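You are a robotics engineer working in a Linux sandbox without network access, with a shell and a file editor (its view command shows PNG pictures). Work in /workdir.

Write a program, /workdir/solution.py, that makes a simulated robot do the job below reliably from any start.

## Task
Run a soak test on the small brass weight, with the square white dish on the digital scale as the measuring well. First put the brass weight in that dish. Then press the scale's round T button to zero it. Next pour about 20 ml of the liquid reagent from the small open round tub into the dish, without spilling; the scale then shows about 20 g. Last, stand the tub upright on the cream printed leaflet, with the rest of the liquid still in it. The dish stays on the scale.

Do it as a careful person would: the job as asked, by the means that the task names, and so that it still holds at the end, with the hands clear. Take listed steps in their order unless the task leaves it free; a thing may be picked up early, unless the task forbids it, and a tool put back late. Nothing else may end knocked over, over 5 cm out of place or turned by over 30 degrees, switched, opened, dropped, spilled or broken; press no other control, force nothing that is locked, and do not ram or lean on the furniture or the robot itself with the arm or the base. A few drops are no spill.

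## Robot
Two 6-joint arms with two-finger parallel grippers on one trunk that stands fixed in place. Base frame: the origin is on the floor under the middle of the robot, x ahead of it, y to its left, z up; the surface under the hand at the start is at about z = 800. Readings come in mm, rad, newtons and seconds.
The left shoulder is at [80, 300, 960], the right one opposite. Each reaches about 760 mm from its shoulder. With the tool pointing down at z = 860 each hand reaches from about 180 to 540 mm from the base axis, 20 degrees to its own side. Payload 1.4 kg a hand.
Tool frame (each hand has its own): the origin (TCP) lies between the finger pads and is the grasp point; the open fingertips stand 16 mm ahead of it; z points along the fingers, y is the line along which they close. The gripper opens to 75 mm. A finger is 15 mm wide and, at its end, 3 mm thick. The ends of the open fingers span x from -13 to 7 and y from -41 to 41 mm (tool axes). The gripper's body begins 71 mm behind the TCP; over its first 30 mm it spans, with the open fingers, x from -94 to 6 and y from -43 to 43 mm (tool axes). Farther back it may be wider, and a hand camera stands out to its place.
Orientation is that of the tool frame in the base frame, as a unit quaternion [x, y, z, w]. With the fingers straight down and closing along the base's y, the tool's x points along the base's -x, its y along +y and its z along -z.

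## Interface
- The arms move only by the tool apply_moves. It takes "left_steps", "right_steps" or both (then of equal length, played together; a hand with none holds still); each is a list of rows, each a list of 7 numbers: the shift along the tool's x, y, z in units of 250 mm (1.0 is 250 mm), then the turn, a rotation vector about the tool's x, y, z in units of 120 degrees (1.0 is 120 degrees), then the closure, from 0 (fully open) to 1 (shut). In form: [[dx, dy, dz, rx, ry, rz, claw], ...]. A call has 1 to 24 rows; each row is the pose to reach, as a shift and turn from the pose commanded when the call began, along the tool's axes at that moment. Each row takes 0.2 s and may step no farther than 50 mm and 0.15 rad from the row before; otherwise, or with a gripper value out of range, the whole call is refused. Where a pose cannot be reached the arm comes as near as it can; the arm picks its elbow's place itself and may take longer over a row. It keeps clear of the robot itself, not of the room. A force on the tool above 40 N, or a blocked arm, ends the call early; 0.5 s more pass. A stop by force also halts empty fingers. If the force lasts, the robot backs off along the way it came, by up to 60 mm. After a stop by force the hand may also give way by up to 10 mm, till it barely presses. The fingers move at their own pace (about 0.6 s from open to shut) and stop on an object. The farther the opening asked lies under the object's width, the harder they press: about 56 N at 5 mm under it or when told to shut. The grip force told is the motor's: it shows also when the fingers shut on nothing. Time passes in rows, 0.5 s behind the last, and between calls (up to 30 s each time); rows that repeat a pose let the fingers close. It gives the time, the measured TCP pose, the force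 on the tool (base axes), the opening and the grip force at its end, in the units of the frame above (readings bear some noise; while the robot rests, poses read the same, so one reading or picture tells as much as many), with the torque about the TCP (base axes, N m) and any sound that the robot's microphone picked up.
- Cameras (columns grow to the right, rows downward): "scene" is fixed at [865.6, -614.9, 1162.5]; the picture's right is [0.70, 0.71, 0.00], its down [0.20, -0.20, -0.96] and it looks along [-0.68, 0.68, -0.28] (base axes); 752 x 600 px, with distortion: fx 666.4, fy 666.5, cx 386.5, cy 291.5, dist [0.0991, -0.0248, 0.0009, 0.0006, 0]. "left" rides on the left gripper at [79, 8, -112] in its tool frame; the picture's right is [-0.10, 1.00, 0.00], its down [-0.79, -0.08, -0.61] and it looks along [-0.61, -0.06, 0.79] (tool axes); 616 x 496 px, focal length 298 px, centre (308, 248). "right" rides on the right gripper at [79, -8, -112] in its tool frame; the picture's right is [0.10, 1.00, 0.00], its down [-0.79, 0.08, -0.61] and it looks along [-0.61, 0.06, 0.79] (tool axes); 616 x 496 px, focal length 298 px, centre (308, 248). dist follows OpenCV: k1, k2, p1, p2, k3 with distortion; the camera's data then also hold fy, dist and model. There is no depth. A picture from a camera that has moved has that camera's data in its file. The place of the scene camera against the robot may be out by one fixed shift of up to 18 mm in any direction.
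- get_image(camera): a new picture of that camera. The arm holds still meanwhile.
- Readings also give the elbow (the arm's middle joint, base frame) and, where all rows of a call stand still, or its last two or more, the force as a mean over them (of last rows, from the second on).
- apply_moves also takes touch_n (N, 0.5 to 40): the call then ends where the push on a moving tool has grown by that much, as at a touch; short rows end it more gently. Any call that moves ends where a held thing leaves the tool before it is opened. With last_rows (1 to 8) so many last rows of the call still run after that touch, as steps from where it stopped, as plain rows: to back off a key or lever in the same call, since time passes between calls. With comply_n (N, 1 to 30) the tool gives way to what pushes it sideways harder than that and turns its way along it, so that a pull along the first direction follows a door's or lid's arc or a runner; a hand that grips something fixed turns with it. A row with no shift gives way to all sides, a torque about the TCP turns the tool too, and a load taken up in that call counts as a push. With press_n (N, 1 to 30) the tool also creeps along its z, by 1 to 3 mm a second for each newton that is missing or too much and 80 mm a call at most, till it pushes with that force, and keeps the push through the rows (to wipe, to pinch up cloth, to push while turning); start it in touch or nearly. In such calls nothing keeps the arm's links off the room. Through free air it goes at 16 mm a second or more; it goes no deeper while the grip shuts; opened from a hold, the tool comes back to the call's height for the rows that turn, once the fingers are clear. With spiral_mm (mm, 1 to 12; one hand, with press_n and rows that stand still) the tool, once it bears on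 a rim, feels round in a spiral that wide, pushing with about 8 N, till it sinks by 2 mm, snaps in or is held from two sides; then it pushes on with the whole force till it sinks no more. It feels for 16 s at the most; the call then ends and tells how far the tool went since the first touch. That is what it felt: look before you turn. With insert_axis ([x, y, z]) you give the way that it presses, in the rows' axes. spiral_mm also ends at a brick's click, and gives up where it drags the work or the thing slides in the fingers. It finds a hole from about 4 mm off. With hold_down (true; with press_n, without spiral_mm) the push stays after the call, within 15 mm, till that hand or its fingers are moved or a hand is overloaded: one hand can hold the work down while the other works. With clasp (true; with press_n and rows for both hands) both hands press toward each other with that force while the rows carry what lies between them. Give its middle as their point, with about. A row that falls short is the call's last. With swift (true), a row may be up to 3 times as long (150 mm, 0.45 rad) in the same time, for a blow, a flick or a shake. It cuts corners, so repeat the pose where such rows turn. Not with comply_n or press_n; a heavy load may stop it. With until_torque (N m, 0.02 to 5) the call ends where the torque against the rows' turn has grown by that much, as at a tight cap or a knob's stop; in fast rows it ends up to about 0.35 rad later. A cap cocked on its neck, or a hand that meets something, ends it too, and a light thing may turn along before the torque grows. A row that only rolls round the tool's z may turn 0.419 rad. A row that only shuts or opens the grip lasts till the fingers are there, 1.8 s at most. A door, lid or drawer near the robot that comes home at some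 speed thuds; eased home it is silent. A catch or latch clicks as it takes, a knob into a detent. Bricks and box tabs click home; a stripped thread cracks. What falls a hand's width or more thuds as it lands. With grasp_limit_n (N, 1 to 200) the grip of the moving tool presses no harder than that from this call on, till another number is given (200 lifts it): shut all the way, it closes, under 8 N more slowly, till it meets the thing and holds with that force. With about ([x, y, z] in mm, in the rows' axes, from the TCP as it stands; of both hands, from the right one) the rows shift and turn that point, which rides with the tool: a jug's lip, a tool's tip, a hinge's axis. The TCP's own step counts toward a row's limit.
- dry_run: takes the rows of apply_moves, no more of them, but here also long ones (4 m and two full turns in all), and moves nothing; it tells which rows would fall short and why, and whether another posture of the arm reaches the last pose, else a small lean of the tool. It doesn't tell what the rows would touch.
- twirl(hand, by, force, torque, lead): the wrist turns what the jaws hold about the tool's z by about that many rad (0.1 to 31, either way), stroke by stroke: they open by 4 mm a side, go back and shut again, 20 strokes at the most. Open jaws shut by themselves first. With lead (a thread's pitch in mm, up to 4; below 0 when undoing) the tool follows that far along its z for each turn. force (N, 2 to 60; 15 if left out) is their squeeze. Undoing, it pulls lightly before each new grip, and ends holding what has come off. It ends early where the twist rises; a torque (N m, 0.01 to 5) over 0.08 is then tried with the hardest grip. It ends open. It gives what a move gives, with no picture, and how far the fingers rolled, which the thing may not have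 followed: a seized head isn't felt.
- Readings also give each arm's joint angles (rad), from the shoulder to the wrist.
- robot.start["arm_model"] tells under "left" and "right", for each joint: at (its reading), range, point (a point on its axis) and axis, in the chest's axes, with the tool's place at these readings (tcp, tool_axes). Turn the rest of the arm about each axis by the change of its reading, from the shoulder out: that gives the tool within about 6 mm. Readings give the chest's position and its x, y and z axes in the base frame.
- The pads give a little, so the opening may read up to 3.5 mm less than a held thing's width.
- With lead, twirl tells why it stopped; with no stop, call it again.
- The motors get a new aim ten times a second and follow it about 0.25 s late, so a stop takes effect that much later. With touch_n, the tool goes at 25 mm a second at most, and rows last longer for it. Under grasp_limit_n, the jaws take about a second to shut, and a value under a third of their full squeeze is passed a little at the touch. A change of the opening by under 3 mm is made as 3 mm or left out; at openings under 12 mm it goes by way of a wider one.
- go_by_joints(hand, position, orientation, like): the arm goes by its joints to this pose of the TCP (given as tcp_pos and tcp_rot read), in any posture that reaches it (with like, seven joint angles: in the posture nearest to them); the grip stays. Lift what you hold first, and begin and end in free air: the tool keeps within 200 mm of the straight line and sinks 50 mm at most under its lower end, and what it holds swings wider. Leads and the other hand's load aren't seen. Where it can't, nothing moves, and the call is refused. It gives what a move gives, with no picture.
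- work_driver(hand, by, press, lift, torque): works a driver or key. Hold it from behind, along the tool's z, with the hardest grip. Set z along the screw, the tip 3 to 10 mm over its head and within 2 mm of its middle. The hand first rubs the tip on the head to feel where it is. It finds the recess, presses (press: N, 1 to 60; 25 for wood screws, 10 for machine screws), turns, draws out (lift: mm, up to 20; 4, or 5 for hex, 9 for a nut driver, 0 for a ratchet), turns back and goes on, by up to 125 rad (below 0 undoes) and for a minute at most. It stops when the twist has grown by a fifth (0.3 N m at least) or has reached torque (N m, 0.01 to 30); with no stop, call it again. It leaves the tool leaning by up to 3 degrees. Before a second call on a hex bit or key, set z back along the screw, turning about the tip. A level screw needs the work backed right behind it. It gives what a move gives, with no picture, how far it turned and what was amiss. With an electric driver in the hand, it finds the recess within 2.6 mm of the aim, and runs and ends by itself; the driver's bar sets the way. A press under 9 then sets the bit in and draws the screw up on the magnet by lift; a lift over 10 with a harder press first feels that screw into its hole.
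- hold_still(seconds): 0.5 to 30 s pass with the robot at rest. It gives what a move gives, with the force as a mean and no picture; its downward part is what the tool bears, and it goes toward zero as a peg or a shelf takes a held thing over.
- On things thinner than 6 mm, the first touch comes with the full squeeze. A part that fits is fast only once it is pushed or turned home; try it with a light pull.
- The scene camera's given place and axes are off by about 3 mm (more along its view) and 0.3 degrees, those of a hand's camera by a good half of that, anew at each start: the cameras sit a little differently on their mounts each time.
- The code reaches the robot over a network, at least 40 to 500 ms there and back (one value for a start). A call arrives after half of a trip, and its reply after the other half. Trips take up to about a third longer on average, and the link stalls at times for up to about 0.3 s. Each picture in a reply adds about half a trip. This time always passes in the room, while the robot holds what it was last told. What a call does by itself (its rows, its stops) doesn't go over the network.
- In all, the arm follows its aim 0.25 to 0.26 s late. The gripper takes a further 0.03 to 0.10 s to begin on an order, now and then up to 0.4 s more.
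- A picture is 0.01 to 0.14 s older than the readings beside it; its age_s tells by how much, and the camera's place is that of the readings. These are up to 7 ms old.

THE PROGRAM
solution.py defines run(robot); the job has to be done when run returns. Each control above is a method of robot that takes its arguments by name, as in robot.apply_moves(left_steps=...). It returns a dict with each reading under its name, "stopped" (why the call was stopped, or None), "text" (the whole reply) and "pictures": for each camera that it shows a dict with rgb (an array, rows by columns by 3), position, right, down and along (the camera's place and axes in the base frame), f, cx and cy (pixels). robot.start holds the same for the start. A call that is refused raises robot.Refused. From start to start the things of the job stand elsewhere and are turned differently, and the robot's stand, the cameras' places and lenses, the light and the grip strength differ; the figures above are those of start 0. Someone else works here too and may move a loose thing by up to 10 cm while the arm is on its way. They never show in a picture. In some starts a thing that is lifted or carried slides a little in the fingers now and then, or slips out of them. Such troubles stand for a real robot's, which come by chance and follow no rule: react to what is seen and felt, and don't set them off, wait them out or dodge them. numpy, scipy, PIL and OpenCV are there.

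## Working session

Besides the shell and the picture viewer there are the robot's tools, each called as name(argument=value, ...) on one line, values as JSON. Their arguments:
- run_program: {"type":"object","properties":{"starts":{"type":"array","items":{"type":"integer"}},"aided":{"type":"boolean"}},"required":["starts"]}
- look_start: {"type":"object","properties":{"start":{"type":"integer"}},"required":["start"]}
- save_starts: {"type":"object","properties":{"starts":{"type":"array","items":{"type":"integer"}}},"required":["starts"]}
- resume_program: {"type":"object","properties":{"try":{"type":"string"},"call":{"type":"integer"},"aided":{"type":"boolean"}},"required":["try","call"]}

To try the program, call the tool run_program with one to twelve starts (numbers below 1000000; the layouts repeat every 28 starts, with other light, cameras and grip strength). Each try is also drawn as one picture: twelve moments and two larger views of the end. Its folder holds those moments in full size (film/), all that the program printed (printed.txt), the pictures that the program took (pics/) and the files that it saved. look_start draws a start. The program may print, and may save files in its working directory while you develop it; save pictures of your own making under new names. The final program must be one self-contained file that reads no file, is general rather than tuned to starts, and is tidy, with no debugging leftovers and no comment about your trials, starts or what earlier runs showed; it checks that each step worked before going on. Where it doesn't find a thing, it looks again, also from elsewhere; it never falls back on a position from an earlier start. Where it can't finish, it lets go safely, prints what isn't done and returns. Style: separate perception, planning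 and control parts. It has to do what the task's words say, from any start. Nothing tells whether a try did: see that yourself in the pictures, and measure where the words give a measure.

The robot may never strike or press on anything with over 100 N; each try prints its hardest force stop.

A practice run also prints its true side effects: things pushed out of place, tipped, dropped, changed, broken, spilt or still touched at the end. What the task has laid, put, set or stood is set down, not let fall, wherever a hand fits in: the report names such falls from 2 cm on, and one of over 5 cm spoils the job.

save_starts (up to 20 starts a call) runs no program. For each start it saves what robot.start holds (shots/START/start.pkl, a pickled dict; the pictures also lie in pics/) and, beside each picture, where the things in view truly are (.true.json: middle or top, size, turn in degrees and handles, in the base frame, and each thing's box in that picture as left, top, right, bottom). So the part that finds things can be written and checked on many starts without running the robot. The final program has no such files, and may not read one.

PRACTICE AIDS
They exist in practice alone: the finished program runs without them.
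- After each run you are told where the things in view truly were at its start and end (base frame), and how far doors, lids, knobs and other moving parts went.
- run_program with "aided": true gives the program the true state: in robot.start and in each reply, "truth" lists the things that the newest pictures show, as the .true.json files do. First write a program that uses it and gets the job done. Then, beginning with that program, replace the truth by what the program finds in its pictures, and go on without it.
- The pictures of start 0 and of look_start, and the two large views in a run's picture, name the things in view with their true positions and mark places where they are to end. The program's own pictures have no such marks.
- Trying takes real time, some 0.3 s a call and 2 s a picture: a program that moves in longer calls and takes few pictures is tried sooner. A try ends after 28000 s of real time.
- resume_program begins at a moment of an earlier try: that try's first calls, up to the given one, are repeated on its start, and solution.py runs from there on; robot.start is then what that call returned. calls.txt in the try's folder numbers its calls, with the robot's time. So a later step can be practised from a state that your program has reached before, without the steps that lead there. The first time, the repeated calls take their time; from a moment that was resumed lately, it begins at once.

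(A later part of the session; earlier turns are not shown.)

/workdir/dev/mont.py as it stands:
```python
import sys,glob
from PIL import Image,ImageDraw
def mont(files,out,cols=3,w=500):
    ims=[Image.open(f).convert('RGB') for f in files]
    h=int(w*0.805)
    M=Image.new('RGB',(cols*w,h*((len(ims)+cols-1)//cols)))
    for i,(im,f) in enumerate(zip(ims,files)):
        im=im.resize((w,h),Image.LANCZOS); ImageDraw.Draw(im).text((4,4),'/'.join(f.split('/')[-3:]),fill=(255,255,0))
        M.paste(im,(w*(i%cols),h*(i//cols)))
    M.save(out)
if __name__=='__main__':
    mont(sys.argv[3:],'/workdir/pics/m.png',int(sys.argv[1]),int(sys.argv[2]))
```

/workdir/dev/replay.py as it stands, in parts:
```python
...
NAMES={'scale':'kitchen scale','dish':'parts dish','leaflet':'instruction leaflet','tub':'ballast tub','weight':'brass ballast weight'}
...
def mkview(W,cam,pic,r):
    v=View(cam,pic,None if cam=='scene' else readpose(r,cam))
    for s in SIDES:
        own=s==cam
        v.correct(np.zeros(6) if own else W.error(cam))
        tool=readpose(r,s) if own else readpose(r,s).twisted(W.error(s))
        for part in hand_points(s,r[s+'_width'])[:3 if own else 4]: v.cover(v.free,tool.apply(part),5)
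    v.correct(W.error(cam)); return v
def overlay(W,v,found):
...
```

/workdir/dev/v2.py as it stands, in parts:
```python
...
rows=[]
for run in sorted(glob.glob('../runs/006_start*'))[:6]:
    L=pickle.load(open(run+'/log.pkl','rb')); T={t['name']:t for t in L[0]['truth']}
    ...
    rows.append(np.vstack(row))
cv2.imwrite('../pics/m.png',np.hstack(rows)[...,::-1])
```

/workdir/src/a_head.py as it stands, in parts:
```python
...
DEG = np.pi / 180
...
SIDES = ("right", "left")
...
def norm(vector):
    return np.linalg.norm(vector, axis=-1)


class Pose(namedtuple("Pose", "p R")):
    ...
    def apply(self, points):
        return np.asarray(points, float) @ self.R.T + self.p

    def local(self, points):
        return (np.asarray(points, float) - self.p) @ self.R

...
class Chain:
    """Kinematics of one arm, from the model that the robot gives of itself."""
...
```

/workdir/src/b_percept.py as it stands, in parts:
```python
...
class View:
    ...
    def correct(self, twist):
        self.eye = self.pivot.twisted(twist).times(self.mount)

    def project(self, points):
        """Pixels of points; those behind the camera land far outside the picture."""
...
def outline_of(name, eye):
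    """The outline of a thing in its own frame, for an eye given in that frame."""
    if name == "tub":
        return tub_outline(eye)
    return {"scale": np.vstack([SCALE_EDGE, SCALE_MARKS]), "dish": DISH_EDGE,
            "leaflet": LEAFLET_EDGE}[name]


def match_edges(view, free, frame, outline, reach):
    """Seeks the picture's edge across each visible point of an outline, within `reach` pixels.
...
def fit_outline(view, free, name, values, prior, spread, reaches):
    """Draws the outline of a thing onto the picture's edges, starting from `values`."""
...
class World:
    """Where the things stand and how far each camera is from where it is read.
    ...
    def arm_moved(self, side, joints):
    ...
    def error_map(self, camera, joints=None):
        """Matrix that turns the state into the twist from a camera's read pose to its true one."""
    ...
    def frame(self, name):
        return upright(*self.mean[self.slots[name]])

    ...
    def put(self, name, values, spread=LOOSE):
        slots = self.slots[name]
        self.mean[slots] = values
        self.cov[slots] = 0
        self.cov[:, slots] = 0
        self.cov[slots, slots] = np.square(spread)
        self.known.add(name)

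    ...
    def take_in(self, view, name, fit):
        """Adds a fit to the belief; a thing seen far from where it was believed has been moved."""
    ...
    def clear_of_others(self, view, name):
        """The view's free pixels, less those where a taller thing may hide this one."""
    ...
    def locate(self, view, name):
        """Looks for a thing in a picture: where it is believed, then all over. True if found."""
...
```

View /workdir/pics/m.png

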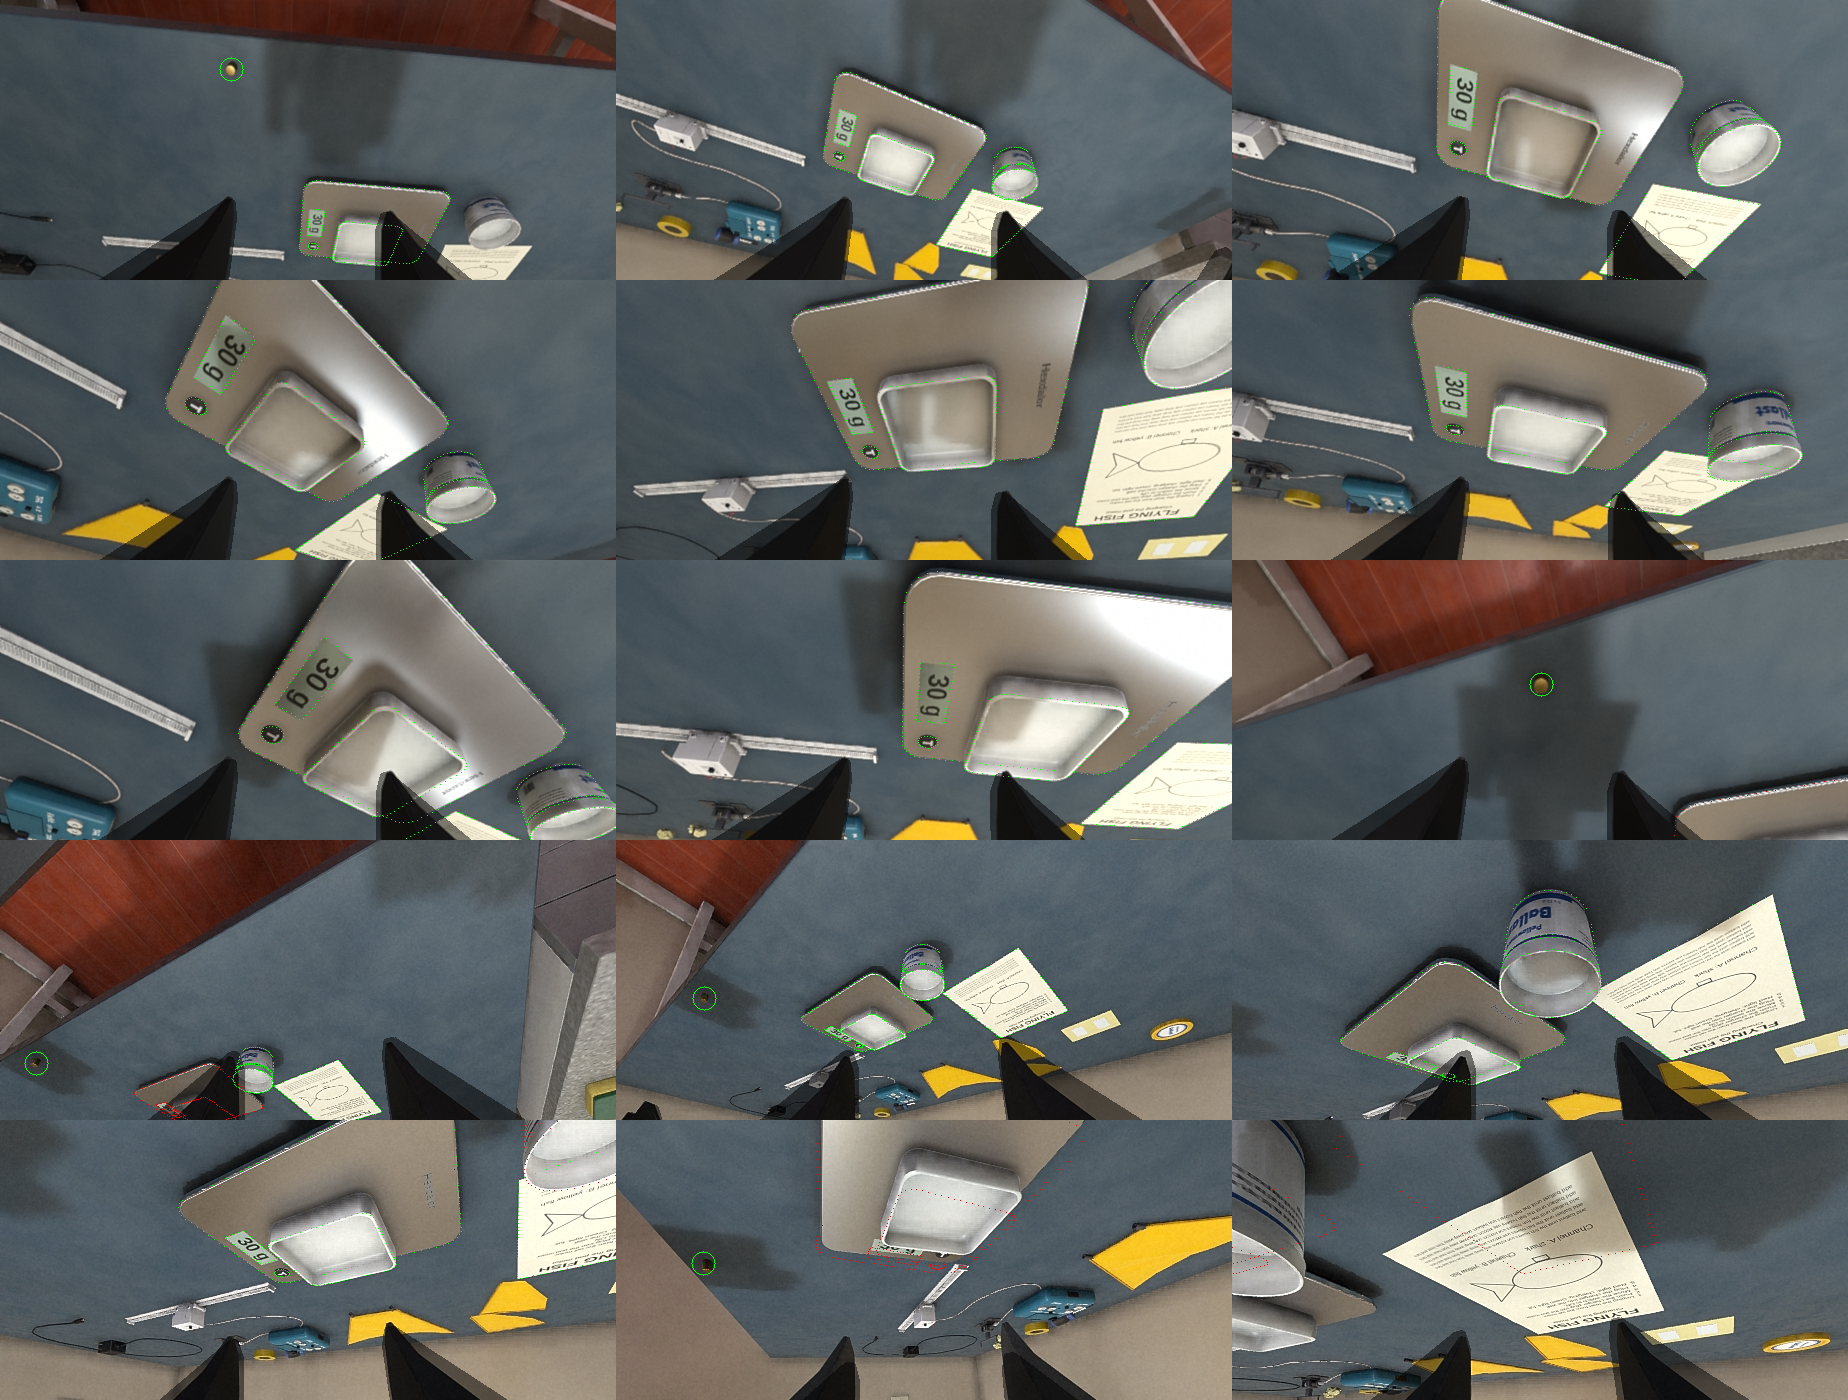

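```bash
cd /workdir; tail -12 runs/006_start101/printed.txt | cut -c1-260; python3 - <<'E'
import pickle,numpy as np
np.set_printoptions(suppress=True,linewidth=200,precision=2)
O=pickle.load(open('runs/006_start101/poses.pkl','rb'))
for o in O: print(o[9],o[0],o[1],o[2],o[4],np.degrees(o[3].T@o[5]),o[6])
E
for s in 102 103 104 105 106 107; do OMP_NUM_THREADS=1 python3 dev/replay.py runs/006_start$s; done | cut -c1-170
```

```text
right t 20.1 cmd [ 498.3 -287.5  938.7] err [-0.5 -1.7 -3.5] [ 0.4  0.5 -0. ] F [9.1, -0.6, 0.8] w 75.0 0.1 None []
right t 22.4 cmd [ 340.3 -402.8  919.4] err [3.2 0.5 1.3] [ 0.2  0.  -0.1] F [1.4, -0.1, 0.4] w 75.0 0.0 None []
right t 24.5 cmd [ 300. -400. 1050.] err [ 1.8  0.9 -1.8] [-0.1  0.6 -0.4] F [-1.2, 0.1, -3.1] w 75.0 0.1 None []
left t 26.4 cmd [ 290.  200. 1080.] err [ 1.3  0.  -3.8] [-0.1  0.5  0.1] F [-1.6, 1.6, -3.9] w 75.0 0.1 None []
left t 28.4 cmd [ 330.  120. 1110.] err [-3.6  2.7  0.4] [0.2 0.5 0.1] F [0.9, 0.8, 0.3] w 75.0 0.0 None []
skip [504. -25. 829.] 260 65 0
left t 31.1 cmd [479.4  -7.  928.5] err [-2.2  2.4  2.7] [0.2 0.3 0.1] F [-1.0, 1.2, 0.7] w 75.0 0.1 None []
skip [ 550. -200.  818.] 350 50 0
left t 33.5 cmd [ 448.2 -151.3  956.6] err [-1.7 -1.4  6.7] [-0.4 -0.  -0.4] F [-4.7, 6.2, -1.0] w 75.0 0.1 None []
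left t 36.2 cmd [512.5 -93.6 956.6] err [-4.9 -1.4 -3. ] [0.9 0.4 1.5] F [0.9, -1.2, 0.1] w 75.0 0.0 None []
skip [690.  40. 800.] 300 50 0
left t 39.0 cmd [620.   68.9 907.3] err [-10.8  -1.2  -5.1] [0.2 0.3 0.6] F [-12.4, 6.1, -1.0] w 75.0 0.1 None []
4 right [ 0.   -0.09  0.    1.5   1.5   1.57  0.  ] [ 302.2 -299.  1078.2] [ 2.87 -1.34  2.15] [2.53 2.51 1.33] 227
6 right [ 0.27 -0.02  0.    1.32  1.43  1.54 -0.07] [ 339.  -220.6 1110.1] [ 4.88 -5.32  0.72] [2.19 2.71 1.31] 261
8 right [ 0.2   0.65  0.    0.8   1.41  1.57 -0.01] [ 490.6 -210.1 1017.5] [ 0.76  1.99 -0.42] [2.89 2.34 1.09] 255
10 right [ 0.1   0.43  0.    1.32  1.01  1.35 -0.49] [ 490.8 -241.6  976. ] [ 0.13  1.81 -2.06] [1.23 3.63 1.56] 238
12 right [0.27 0.56 0.   1.07 1.19 1.74 0.48] [ 493.  -187.4  989. ] [  5.06  -3.45 -13.66] [2.13 0.5  1.53] 167
14 right [0.2  0.   0.   2.03 0.41 1.57 0.01] [ 439.7 -221.3  955.2] [ 2.01  0.13 -3.51] [2.56 2.49 1.16] 251
16 right [-0.    0.69  0.    1.12  1.02  1.39 -0.52] [ 539.1 -292.9  925.6] [-0.42  2.61 -1.56] [1.12 3.39 1.51] 211
18 right [ 0.02  0.34  0.    1.65  0.63  1.56 -0.  ] [ 497.8 -289.2  935.2] [ 0.04 -0.44 -2.48] [2.6  2.55 1.39] 222
20 right [-0.35  0.21  0.    1.81  1.02  1.57  0.01] [ 343.5 -402.3  920.7] [14.69 -3.97 11.53] [ 3.    8.28 -0.9 ] 60
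23 left [ 0.41 -0.06  0.    1.47  1.49  1.56 -0.03] [ 291.3  200.  1076.2] [-2.49 -4.43  2.32] [ 1.11 -2.08 -3.76] 252
25 left [ 0.58  0.02  0.    1.29  1.35  1.56 -0.02] [ 326.4  122.7 1110.4] [-5.31 -4.64  4.79] [ 0.98 -1.79 -3.6 ] 305
27 left [0.63 0.66 0.   1.19 0.77 1.57 0.  ] [477.2  -4.6 931.2] [-5.79 -1.98  2.14] [ 0.98 -1.58 -3.52] 249
29 left [0.92 0.98 0.   0.56 0.95 1.86 0.36] [ 446.5 -152.7  963.3] [-6.36 -3.95  7.88] [ 1.94 -1.68 -4.05] 182
31 left [ 0.66  1.11  0.    0.33  1.09  1.23 -0.43] [507.6 -95.  953.6] [-38.46 -21.89 -44.48] [-9.07 -2.08  0.99] 54
33 left [0.4  0.84 0.   1.07 0.49 1.59 0.02] [609.2  67.7 902.2] [-0.39 -4.7   4.25] [-5.3   5.7   2.35] 86
102 4 r scal 0.97/0.9 [-10   7] dish 1.00/0.7 [-10   7] leaf 1.00/0.7 [-22  12] weig 1.00/1.0 [ 2 -3] 3.5s
102 6 r scal 0.87/1.0 [-12   4] dish 0.97/1.0 [-12   4] leaf 1.00/0.7 [-17   4] tub 0.80/1.0 [-17   2] 0.4s
102 8 r scal 0.90/0.9 [-12   6] dish 0.91/1.0 [-12   7] leaf 1.00/0.5 [-18   7] tub 0.91/0.9 [-18   5] 0.2s
102 10 r scal 0.71/1.0 [-16  -5] dish 0.76/1.0 [-16  -4] leaf 1.00/0.7 [-17  -6] tub 0.83/0.6 [-16  -5] 0.5s
102 12 r dish 0.96/1.0 [-17  -6] leaf 1.00/0.7 [-18  -7] 0.8s
102 14 r dish 0.94/1.0 [-19  -6] leaf 1.00/0.6 [-18  -8] tub 0.90/0.7 [-17  -6] 0.5s
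102 16 r scal 0.83/0.9 [-21  -7] dish 0.96/0.8 [-21  -7] leaf 1.00/0.3 [-22  -8] tub 0.86/1.0 [-21  -7] 0.2s
102 18 r scal 0.75/0.9 [-21  -6] dish 1.00/0.8 [-21  -6] leaf 1.00/0.6 [-22  -7] 0.4s
102 20 r dish 0.97/0.5 [-22  -6] weig 1.00/1.0 [-20  -7] 0.4s
102 23 l leaf 0.91/0.7 [-14 -15] tub 0.88/1.0 [-12 -10] weig 1.00/1.0 [-21  -9] 2.1s
102 25 l scal 0.93/0.8 [-18 -11] dish 0.95/1.0 [-18 -11] leaf 1.00/1.0 [-14 -15] tub 0.88/0.8 [-12 -11] weig 1.00/1.0 [-21  -9] 0.2s
102 27 l scal 0.99/0.4 [-18 -11] dish 0.96/0.7 [-18 -11] leaf 1.00/0.8 [-13 -15] tub 0.85/1.0 [-11 -11] 0.2s
102 29 l scal 0.91/0.3 [-18 -11] dish 0.93/1.0 [-17 -12] leaf 0.99/0.7 [-12 -16] tub 0.80/1.0 [-10 -12] 0.3s
102 31 l scal 0.89/0.8 [-18 -11] dish 1.00/1.0 [-18 -11] leaf 1.00/0.5 [-13 -15] 0.3s
102 33 l scal 0.95/0.4 [-17 -12] dish 0.90/1.0 [-17 -12] weig 1.00/1.0 [-21  -9] 0.3s
102 35 l dish 1.00/0.5 [-16 -13] leaf 1.00/0.9 [-10 -17] 0.4s
102 37 l dish 0.96/0.3 [-16 -13] leaf 0.97/0.9 [ -9 -17] 0.4s
103 4 r scal 0.89/1.0 [-3  1] dish 1.00/0.9 [-3  1] leaf 0.94/1.0 [-5  2] weig 1.00/1.0 [ 1 -1] 2.0s
103 6 r scal 0.97/0.9 [ 5 -2] dish 1.00/1.0 [ 5 -2] leaf 0.97/0.9 [ 4 -2] tub 0.89/1.0 [ 4 -1] 0.5s
103 8 r scal 0.93/0.8 [11 -6] dish 0.93/1.0 [11 -6] leaf 1.00/0.8 [15 -9] tub 0.97/1.0 [15 -4] 0.2s
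103 10 r scal 0.85/0.7 [11 -2] dish 0.93/1.0 [12 -2] leaf 1.00/0.9 [14 -4] tub 0.95/0.9 [14  0] 0.2s
103 12 r scal 0.94/0.8 [12 -1] dish 1.00/1.0 [12 -1] leaf 1.00/0.8 [14 -3] tub 0.82/0.9 [14  1] 0.2s
103 14 r scal 0.79/0.8 [12 -1] dish 1.00/1.0 [12 -1] leaf 1.00/0.9 [14 -3] tub 0.98/1.0 [14  1] 0.6s
103 16 r scal 0.85/0.8 [13  0] dish 0.97/0.9 [13  1] leaf 1.00/0.5 [14 -1] tub 0.97/0.8 [14  2] 0.2s
103 18 r scal 0.72/0.8 [13  1] dish 1.00/1.0 [13  1] leaf 1.00/0.8 [14  0] tub 0.95/0.4 [14  3] 0.4s
103 20 r scal 0.93/0.5 [13  1] dish 1.00/0.3 [14  2] leaf 1.00/0.4 [14  0] weig 1.00/1.0 [15  0] 0.2s
103 23 l dish 1.00/0.3 [11  5] leaf 1.00/0.6 [9 5] tub 0.82/1.0 [9 5] weig 1.00/1.0 [14  2] 2.0s
103 25 l scal 0.94/0.9 [11  4] dish 1.00/1.0 [11  4] leaf 1.00/1.0 [10  4] tub 0.82/1.0 [10  5] weig 1.00/1.0 [13  1] 0.2s
103 27 l scal 0.95/0.7 [11  4] dish 0.98/0.5 [11  5] leaf 1.00/0.8 [10  5] tub 0.84/1.0 [10  5] 0.4s
103 29 l scal 0.91/0.6 [11  4] dish 0.94/0.6 [11  4] leaf 0.97/0.7 [10  4] tub 0.85/1.0 [10  4] 0.2s
103 31 l scal 0.98/0.8 [11  4] dish 1.00/1.0 [11  4] leaf 1.00/0.4 [10  4] weig 1.00/1.0 [12  1] 0.3s
103 33 l scal 0.85/0.9 [11  3] dish 1.00/1.0 [11  3] leaf 1.00/0.5 [11  3] weig 1.00/1.0 [12  1] 0.4s
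103 35 l scal 0.87/0.4 [12  1] dish 0.99/1.0 [12 -2] weig 1.00/1.0 [13 -1] 0.4s
103 37 l dish 1.00/0.4 [12 -2] leaf 1.00/0.8 [11  0] 0.6s
103 39 l leaf 1.00/0.8 [11  0] 0.6s
105 4 r scal 0.93/0.9 [  6 -12] dish 1.00/0.8 [  6 -14] leaf 1.00/0.6 [ 16 -20] tub 0.86/1.0 [16 -6] weig 1.00/1.0 [-2 -4] 1.9s
105 6 r scal 0.96/0.9 [-1 -4] dish 0.97/1.0 [ 0 -5] leaf 1.00/0.8 [ 0 -7] tub 0.76/1.0 [ 1 -3] 0.4s
105 8 r scal 0.94/0.8 [ 1 -2] dish 0.85/1.0 [ 1 -2] leaf 1.00/0.8 [ 0 -4] tub 0.90/1.0 [ 1 -1] 0.3s
105 10 r scal 0.76/0.8 [-1  1] dish 0.93/1.0 [0 1] leaf 1.00/0.8 [-3  0] tub 0.94/1.0 [-2  1] 0.5s
105 12 r scal 0.94/0.9 [0 0] dish 0.99/1.0 [0 0] leaf 1.00/0.9 [-2 -1] 0.4s
105 14 r scal 0.84/0.8 [-1 -1] dish 1.00/1.0 [0 0] leaf 1.00/0.9 [-2 -2] tub 0.87/1.0 [0 1] 0.3s
105 16 r scal 0.86/0.8 [0 1] dish 0.94/0.9 [0 1] leaf 1.00/0.4 [-3  0] tub 0.83/0.7 [-1  1] 0.2s
105 18 r scal 0.79/0.9 [0 1] dish 1.00/0.9 [0 2] leaf 1.00/0.8 [-3  1] 0.4s
105 20 r dish 1.00/0.7 [0 2] weig 1.00/1.0 [ 4 -2] 0.8s
105 23 l scal 1.00/0.5 [1 0] leaf 1.00/0.9 [-1 -1] tub 0.81/1.0 [0 1] weig 1.00/1.0 [ 3 -2] 0.4s
105 25 l scal 0.90/0.8 [1 0] dish 0.94/1.0 [1 0] leaf 1.00/1.0 [-1 -1] tub 0.80/1.0 [1 0] weig 1.00/1.0 [ 3 -3] 0.4s
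105 27 l dish 1.00/0.6 [1 1] leaf 1.00/0.6 [-1  0] tub 0.72/1.0 [0 0] weig 1.00/1.0 [ 3 -3] 0.6s
105 29 l scal 0.93/0.4 [1 0] dish 0.92/0.7 [1 0] leaf 1.00/0.7 [ 0 -1] tub 0.85/1.0 [ 1 -1] weig 1.00/1.0 [ 2 -3] 0.2s
105 31 l scal 0.93/0.9 [1 0] dish 1.00/1.0 [1 0] leaf 1.00/0.6 [ 0 -1] 0.3s
105 33 l scal 0.91/0.6 [ 2 -2] dish 0.97/1.0 [ 2 -1] weig 1.00/1.0 [ 2 -4] 0.5s
105 35 l dish 1.00/0.5 [ 2 -1] leaf 1.00/0.8 [ 1 -2] 0.6s
105 37 l dish 1.00/0.3 [ 2 -1] leaf 0.99/0.9 [ 2 -2] 0.5s
106 4 r scal 0.90/0.9 [ 1 -2] dish 1.00/0.8 [ 1 -3] leaf 1.00/0.6 [ 2 -4] tub 0.94/0.8 [4 1] weig 1.00/1.0 [ 2 -2] 1.8s
106 6 r scal 0.99/0.9 [ 2 -1] dish 1.00/1.0 [ 2 -1] leaf 1.00/0.9 [ 0 -1] tub 0.86/1.0 [1 0] 0.2s
106 8 r scal 0.95/0.8 [ 4 -7] dish 1.00/1.0 [ 4 -7] leaf 1.00/0.7 [ 7 -9] tub 0.91/0.5 [ 8 -3] 0.2s
106 10 r scal 0.84/0.8 [ 4 -8] dish 0.91/1.0 [ 4 -8] leaf 1.00/0.7 [  7 -10] tub 0.95/0.9 [ 8 -4] 0.2s
106 12 r scal 0.86/0.8 [  4 -10] dish 1.00/1.0 [  4 -10] leaf 1.00/0.9 [  8 -12] 0.2s
106 14 r scal 0.84/0.9 [  4 -10] dish 1.00/1.0 [  4 -10] leaf 1.00/0.9 [  7 -12] 0.2s
106 16 r scal 0.88/0.8 [ 3 -9] dish 0.86/0.9 [ 3 -9] leaf 1.00/0.5 [  6 -12] 0.2s
106 18 r scal 0.84/0.8 [  3 -10] dish 0.95/1.0 [  3 -10] leaf 1.00/0.8 [  6 -12] 0.3s
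106 20 r scal 0.81/0.8 [  3 -11] dish 1.00/0.4 [  3 -10] leaf 1.00/0.3 [  6 -13] weig 1.00/1.0 [ 4 -9] 0.2s
106 23 l scal 0.97/0.4 [ 1 -4] leaf 1.00/0.9 [ 1 -4] tub 0.81/1.0 [ 1 -2] weig 1.00/1.0 [ 3 -5] 0.2s
106 25 l scal 0.86/0.8 [ 2 -5] dish 1.00/1.0 [ 2 -5] leaf 1.00/1.0 [ 3 -6] tub 0.92/0.9 [ 3 -3] weig 1.00/1.0 [ 3 -5] 0.1s
106 27 l scal 0.81/0.5 [ 2 -4] dish 0.72/1.0 [ 2 -3] leaf 1.00/0.6 [ 3 -4] tub 0.84/1.0 [ 3 -2] 0.2s
106 29 l scal 0.84/0.3 [ 2 -4] dish 0.82/1.0 [ 2 -4] leaf 1.00/1.0 [ 3 -5] tub 0.89/1.0 [ 3 -2] weig 1.00/1.0 [ 2 -4] 0.1s
106 31 l scal 0.94/0.6 [ 2 -3] dish 1.00/1.0 [ 2 -3] leaf 1.00/0.4 [ 3 -4] weig 1.00/1.0 [ 2 -4] 0.2s
106 33 l scal 0.72/0.5 [ 2 -5] weig 1.00/1.0 [ 2 -6] 0.5s
106 35 l dish 0.88/0.4 [ 3 -5] leaf 0.95/0.8 [ 5 -6] 0.4s
107 4 r scal 0.94/0.9 [-2  3] dish 1.00/0.8 [-2  3] leaf 1.00/0.7 [-4  3] tub 0.77/0.6 [-3  2] weig 1.00/1.0 [4 1] 1.8s
107 6 r scal 0.98/0.9 [0 1] dish 1.00/1.0 [0 1] leaf 1.00/0.8 [-2  0] tub 0.74/1.0 [-1  0] 0.3s
107 8 r scal 0.94/0.8 [ 1 -1] dish 0.93/1.0 [2 0] leaf 1.00/0.7 [ 1 -3] tub 0.90/1.0 [ 2 -1] 0.2s
107 10 r scal 0.80/0.8 [-1 -2] dish 0.89/1.0 [ 0 -2] leaf 1.00/0.7 [-1 -4] tub 0.85/0.6 [ 1 -2] 0.4s
107 12 r scal 0.88/0.9 [-1 -5] dish 0.97/1.0 [ 0 -5] leaf 1.00/0.9 [ 1 -8] 0.2s
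107 14 r scal 0.82/0.9 [-2 -5] dish 1.00/1.0 [-1 -5] leaf 1.00/0.9 [ 1 -8] tub 0.91/1.0 [ 2 -5] 0.2s
107 16 r scal 0.85/0.8 [-2 -4] dish 0.94/0.9 [-2 -4] leaf 1.00/0.4 [-1 -6] tub 0.86/0.8 [ 0 -4] 0.2s
107 18 r scal 0.76/0.9 [-2 -4] dish 1.00/0.9 [-2 -3] leaf 1.00/0.8 [-1 -6] 0.4s
107 20 r scal 0.82/0.6 [-1 -4] dish 1.00/0.3 [-1 -3] weig 1.00/1.0 [ 2 -6] 0.4s
107 23 l scal 0.97/0.5 [-2 -1] leaf 1.00/0.7 [-3 -2] tub 0.85/1.0 [-2 -2] weig 1.00/1.0 [ 1 -4] 0.3s
107 25 l scal 0.89/0.8 [-2 -1] dish 0.94/1.0 [-2 -1] leaf 1.00/0.9 [-2 -3] tub 0.79/0.9 [-2 -2] weig 1.00/1.0 [ 1 -4] 0.2s
107 27 l scal 0.79/0.4 [-1 -3] dish 0.76/1.0 [-1 -2] leaf 0.97/0.7 [-1 -5] tub 0.76/1.0 [ 0 -3] 0.5s
107 29 l dish 0.95/1.0 [-1 -2] leaf 1.00/0.7 [ 0 -5] 0.5s
107 31 l scal 0.91/0.8 [-1 -2] dish 1.00/1.0 [-1 -2] leaf 1.00/0.5 [-1 -4] weig 1.00/1.0 [ 0 -5] 0.2s
107 33 l scal 0.89/0.6 [ 0 -4] dish 0.95/1.0 [ 0 -4] weig 1.00/1.0 [ 0 -6] 0.3s
107 35 l leaf 1.00/0.8 [ 2 -6] 0.5sTraceback (most recent call last):
  File "/workdir/dev/replay.py", line 39, in <module>
    print(run[-3:],k,cam[0],' '.join(f"{n[:4]} {info[n].share:.2f}/{info[n].seen:.1f} {(W.frame(n).p[:2]-T[NAMES[n]]['centre'][:2]).round().astype(int)}" for n in found),'%.1fs'%(time.time()-t))
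                            ~~~~~~~~^^^^^^^^^^^^^^^^^^^^^^^^^^^^^^^^^^^^^^^^^^^^^^^^^^^^^^^^^^^^^^^^^^^^^^^^^^^^^^^^^^^^^^^^^^^^^^^^^^^^^^^^^^^^^^^^^^^^^^^^^^^^^^^^^^^^^
  File "/workdir/dev/replay.py", line 39, in <genexpr>
    print(run[-3:],k,cam[0],' '.join(f"{n[:4]} {info[n].share:.2f}/{info[n].seen:.1f} {(W.frame(n).p[:2]-T[NAMES[n]]['centre'][:2]).round().astype(int)}" for n in found),'%.1fs'%(time.time()-t))
                                                                                                         ~^^^^^^^^^^
KeyError: 'kitchen scale'
```

```bash
cd /workdir; ls runs/006_start101/film; python3 dev/mont.py 3 620 runs/006_start101/pics/000_scene.png $(ls runs/006_start101/film/* | tail -5); python3 - <<'E'
import pickle,numpy as np
from scipy.spatial.transform import Rotation as Rot
np.set_printoptions(suppress=True,linewidth=200,precision=2)
L=pickle.load(open('runs/006_start101/log.pkl','rb'))
for k in [29,31,33]:
    p=L[k]['pictures']['left']; r=L[k-1]; R=Rot.from_quat(r['left_tcp_rot']).as_matrix()
    print((np.array(p['position'])-r['left_tcp_pos'])@R, np.array(p['along'])@R, [(t['name'][:8],t['centre']) for t in L[k].get('truth',[])])
E
```

```text
00_0s.png
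01_6s.png
02_6s.png
03_13s.png
04_20s.png
05_20s.png
06_26s.png
07_26s.png
08_31s.png
09_37s.png
10_37s.png
11_40s.png
[  80.86    6.45 -110.18] [-0.61 -0.06  0.79] [('brass ba', [330.0, -399.0, 807.0]), ('parts di', [570.0, -200.0, 829.0]), ('kitchen ', [605.0, -286.0, 819.0]), ('ballast ', [504.0, -25.0, 829.0]), ('instruct', [690.0, 40.0, 800.0]), ('kitchen ', [550.0, -200.0, 809.0]), ('pod moto', [664.0, -514.0, 823.0])]
[  86.57    6.88 -102.46] [-0.59 -0.06  0.81] [('brass ba', [330.0, -399.0, 807.0]), ('parts di', [570.0, -200.0, 829.0]), ('kitchen ', [605.0, -286.0, 819.0]), ('ballast ', [504.0, -25.0, 829.0]), ('instruct', [690.0, 40.0, 800.0]), ('kitchen ', [550.0, -200.0, 809.0]), ('yellow s', [876.0, -5.0, 801.0]), ('pod moto', [664.0, -514.0, 823.0])]
[  77.9    8.4 -112.5] [-0.61 -0.06  0.79] [('brass ba', [330.0, -399.0, 807.0]), ('parts di', [570.0, -200.0, 829.0]), ('kitchen ', [605.0, -286.0, 819.0]), ('ballast ', [504.0, -25.0, 829.0]), ('instruct', [690.0, 40.0, 800.0]), ('kitchen ', [550.0, -200.0, 809.0]), ('sticky t', [883.0, 128.0, 801.0]), ('release ', [880.0, 150.0, 800.0]), ('sticky t', [877.0, 172.0, 801.0]), ('yellow s', [876.0, -5.0, 801.0]), ('yellow s', [994.0, -17.0, 801.0]), ('pod moto', [664.0, -514.0, 823.0])]
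```

View /workdir/pics/m.png

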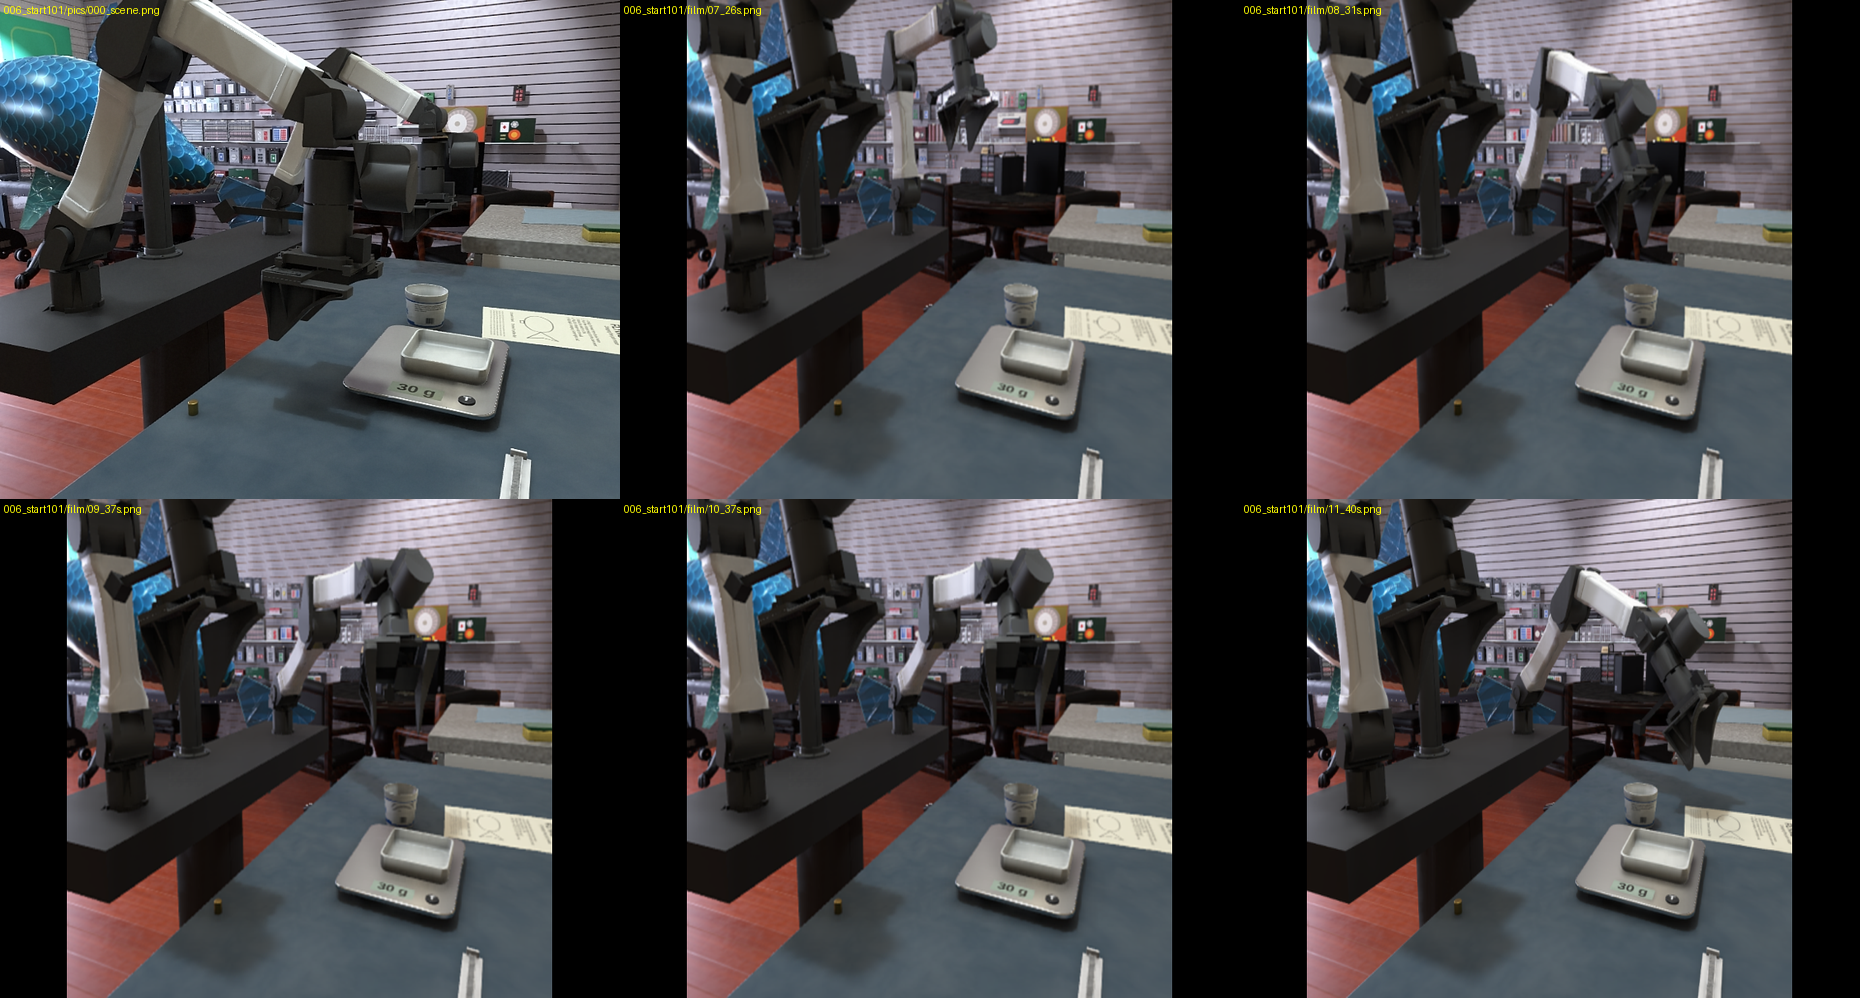

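```bash
cd /workdir/dev; cat > v3.py <<'E'
from replay import *
L=pickle.load(open('../runs/006_start101/log.pkl','rb'))
W=World({s:Chain(L[0],s) for s in SIDES}); ims=[]
for k,name,pose in [(31,'dish',(570,-200,0)),(33,'leaflet',(690,40,6*DEG))]:
    r=L[k-1]; v=mkview(W,'left',L[k]['pictures']['left'],r); rs=np.random.RandomState(0); F=[]
    print({a:b for a,b in L[k]['pictures']['left'].items() if a!='rgb'}); print(r['text'][:400])
    S=np.diag(np.r_[[15]*3,[.15]*3,.01,.01,.001]**2); pr=np.r_[np.zeros(6),pose]
    for i in range(150):
        f=fit_outline(v,v.free,name,pr+np.r_[0,0,0,rs.randn(3)*0.08,0,0,0],pr,S,(20,14,10,6,4,3,2,2))
        if f: F.append(f)
    f=max(F,key=lambda f:f.share*f.seen); print(f.share,f.seen,f.values[:3],v.pivot.R.T@f.values[3:6]/DEG)
    v.correct(f.values[:6]); W.put('scale',(550,-200,0)); W.put('dish',(570,-200,0)); W.put('leaflet',(690,40,6*DEG)); W.put('tub',(504,-25,0)); W.put('weight',(330,-399,0))
    ims.append(overlay(W,v,[]))
cv2.imwrite('../pics/m.png',np.hstack(ims)[...,::-1])
E
python3 v3.py
```

```text
{'position': array([466.9,  30.8, 977.2]), 'right': array([1. , 0.3, 0. ]), 'down': array([ 0. , -0.2,  1. ]), 'along': array([ 0.3, -0.9, -0.2]), 'f': 297.9, 'cx': 308.0, 'cy': 248.0, 'age_s': 0.133}
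clock: 36.2
left_tcp_pos: [507.6, -95.0, 953.6]
left_tcp_rot: [0.533, 0.775, -0.193, 0.279]
left_force: [0.9, -1.2, 0.1]
left_ft_torque: [0.07, 0.03, 0.1]
left_width: 75.0
left_finger_force: 0.0
left_joint angles: [0.66, 1.11, 0.0, 0.326, 1.089, 1.232, -0.435]
left_elbow: [263.1, 143.2, 1078.0]
right_tcp_pos: [301.6, -399.2, 1049.0]
right_tcp_rot: [0.003, 0.99, -0.001, 0.144]
right_force: [-0.5, 0
0.625 1.0 [-39.7 -26.1 -16.3] [-12.1   3.7  -4.8]
{'position': array([488.6, 125.1, 933.1]), 'right': array([0.4, 0.9, 0.1]), 'down': array([ 0.1, -0.1,  1. ]), 'along': array([ 0.9, -0.4, -0.2]), 'f': 297.9, 'cx': 308.0, 'cy': 248.0, 'age_s': 0.138}
clock: 39.0
left_tcp_pos: [609.2, 67.7, 902.2]
left_tcp_rot: [0.177, 0.916, -0.068, 0.354]
left_force: [-12.4, 6.1, -1.0]
left_ft_torque: [-0.03, -0.06, -0.1]
left_width: 75.0
left_finger_force: 0.1
left_joint angles: [0.403, 0.841, 0.0, 1.075, 0.489, 1.587, 0.016]
left_elbow: [258.9, 215.0, 1136.1]
right_tcp_pos: [301.6, -399.2, 1049.2]
right_tcp_rot: [0.003, 0.99, -0.001, 0.144]
right_force: [0.
0.97 0.9803921568627451 [-18.6   3.3 -19.5] [ 1.2  1.3 -3.2]
```

View /workdir/pics/m.png

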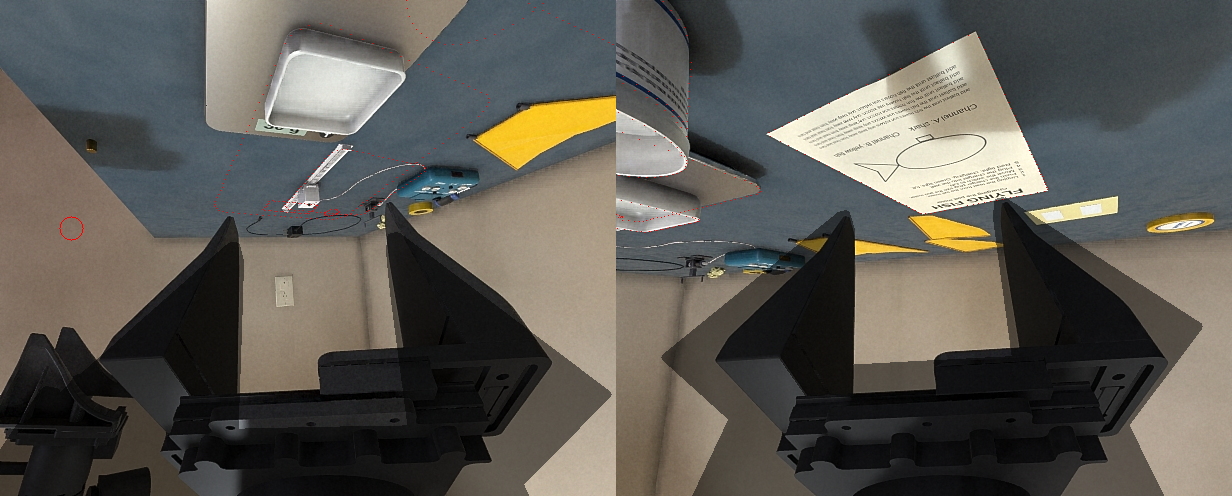

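```bash
cd /workdir/dev; cat > res1.py <<'E'
from replay import *
import collections
acc=collections.defaultdict(list); FITS=[]
for run in sorted(glob.glob('../runs/006_start*')):
    L=pickle.load(open(run+'/log.pkl','rb')); T={t['name']:t for l in L for t in l.get('truth',[])}
    W=World({s:Chain(L[0],s) for s in SIDES}); tiny=[.3,.3,.002]
    for n in ['scale','dish','leaflet','tub']: W.put(n,np.r_[T[NAMES[n]]['centre'][:2],6*DEG*(n=='leaflet')],tiny)
    bad={s:0 for s in SIDES}
    for k,l in enumerate(L):
        if l['tag']!='pic':
            last=l
            for s in SIDES: W.arm_moved(s,np.array(l[s+'_joint angles'])[Chain.JOINTS])
            continue
        cam=list(l['pictures'])[0]; bad[cam]-=1
        if W.joints[cam][2]<0.6: bad[cam]=2
        if bad[cam]>0: continue
        v=mkview(W,cam,l['pictures'][cam],last); H=np.zeros((6,6)); E=np.zeros(6); got=[]
        def ti(v,n,f):
            global H,E
            tr=np.r_[T[NAMES[n]]['centre'][:2],6*DEG*(n=='leaflet')]
            World.take_in(W,v,n,f); W.put(n,tr,tiny)
            if abs(f.values[6:8]-tr[:2]).max()<1 and n!='tub': H+=f.information[:6,:6]; E+=f.evidence[:6]-f.information[:6,6:]@tr
        W.take_in=ti
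        for n in ['leaflet','scale','dish','tub']:
            if W.locate(v,n): got.append(n)
        FITS.append((run[-3:],cam,W.joints[cam],H,E,W.error_map(cam)[:,W.slots[cam]]))
        if len(got)<3: continue
        for n in got:
            fr=W.frame(n); free=W.clear_of_others(v,n); eye=fr.local(v.eye.p); o=outline_of(n,eye)
            if norm(eye-[0,0,820])>330: continue
            seen,nn,off,st=match_edges(v,free,fr,o,4); o=o[seen]; P=fr.apply(o[:,:3])
            g=((v.project(P+0.1*o[:,6:9]@fr.R.T)-v.project(P))*nn).sum(1)/0.1
            for r,d,s_ in zip(o,off/g,st):
                if s_<0.3: continue
                near=(eye-r[:3])@r[6:9]>0
                if n=='scale': part='edge' if r[9] else 'button' if r[2]>819 else 'disp'
                elif n=='tub': part=('flank%d'%((r[2]-800)//12)) if r[5]>.5 else 'z%.1f'%r[2]
                else: part=''
                if part=='edge': part+='c' if min(abs(r[6:8]))>.1 else ''
                acc[n,part,bool(near) if 'flank' not in part else 0].append(d)
for k in sorted(acc): print(k,len(acc[k]),np.percentile(acc[k],[10,25,50,75,90]))
pickle.dump(FITS,open('fits.pkl','wb'))
E
OMP_NUM_THREADS=1 python3 res1.py
```

```text
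('dish', '', False) 2764 [-0.3 -0.   0.2  0.5  0.9]
('dish', '', True) 2325 [-0.6 -0.4 -0.1  0.1  0.3]
('scale', 'button', False) 675 [-3.8 -0.8 -0.4 -0.1  0.3]
('scale', 'button', True) 625 [-0.5  0.1  0.8  1.3  1.8]
('scale', 'disp', False) 1228 [-1.8  0.1  0.6  1.2  1.7]
('scale', 'disp', True) 1018 [-2.1 -0.8 -0.4  0.   0.2]
('scale', 'edge', False) 2309 [-1.3 -0.9 -0.5 -0.1  0.1]
('scale', 'edge', True) 1933 [-0.3 -0.1  0.1  0.3  0.5]
('scale', 'edgec', False) 1028 [-1.6 -1.3 -0.9 -0.5 -0.2]
('scale', 'edgec', True) 234 [-1.4 -1.  -0.6 -0.3 -0. ]
('tub', 'flank0', 0) 46 [-1.3 -1.2 -1.  -0.9 -0.7]
('tub', 'flank1', 0) 140 [-1.2 -1.1 -0.9 -0.7 -0.5]
('tub', 'flank2', 0) 186 [-0.9 -0.7 -0.5 -0.3 -0.1]
('tub', 'flank3', 0) 139 [-0.4 -0.2  0.1  0.4  0.6]
('tub', 'z805.0', True) 265 [1.3 2.1 2.5 3.5 5.2]
('tub', 'z844.0', True) 360 [-0.5 -0.   0.3  0.5  0.7]
('tub', 'z846.5', False) 385 [-2.1 -0.9 -0.2  0.   0.3]
('tub', 'z857.0', False) 811 [-0.5 -0.   0.2  0.6  1. ]
('tub', 'z857.0', True) 592 [-0.3 -0.2 -0.   0.1  0.4]
```

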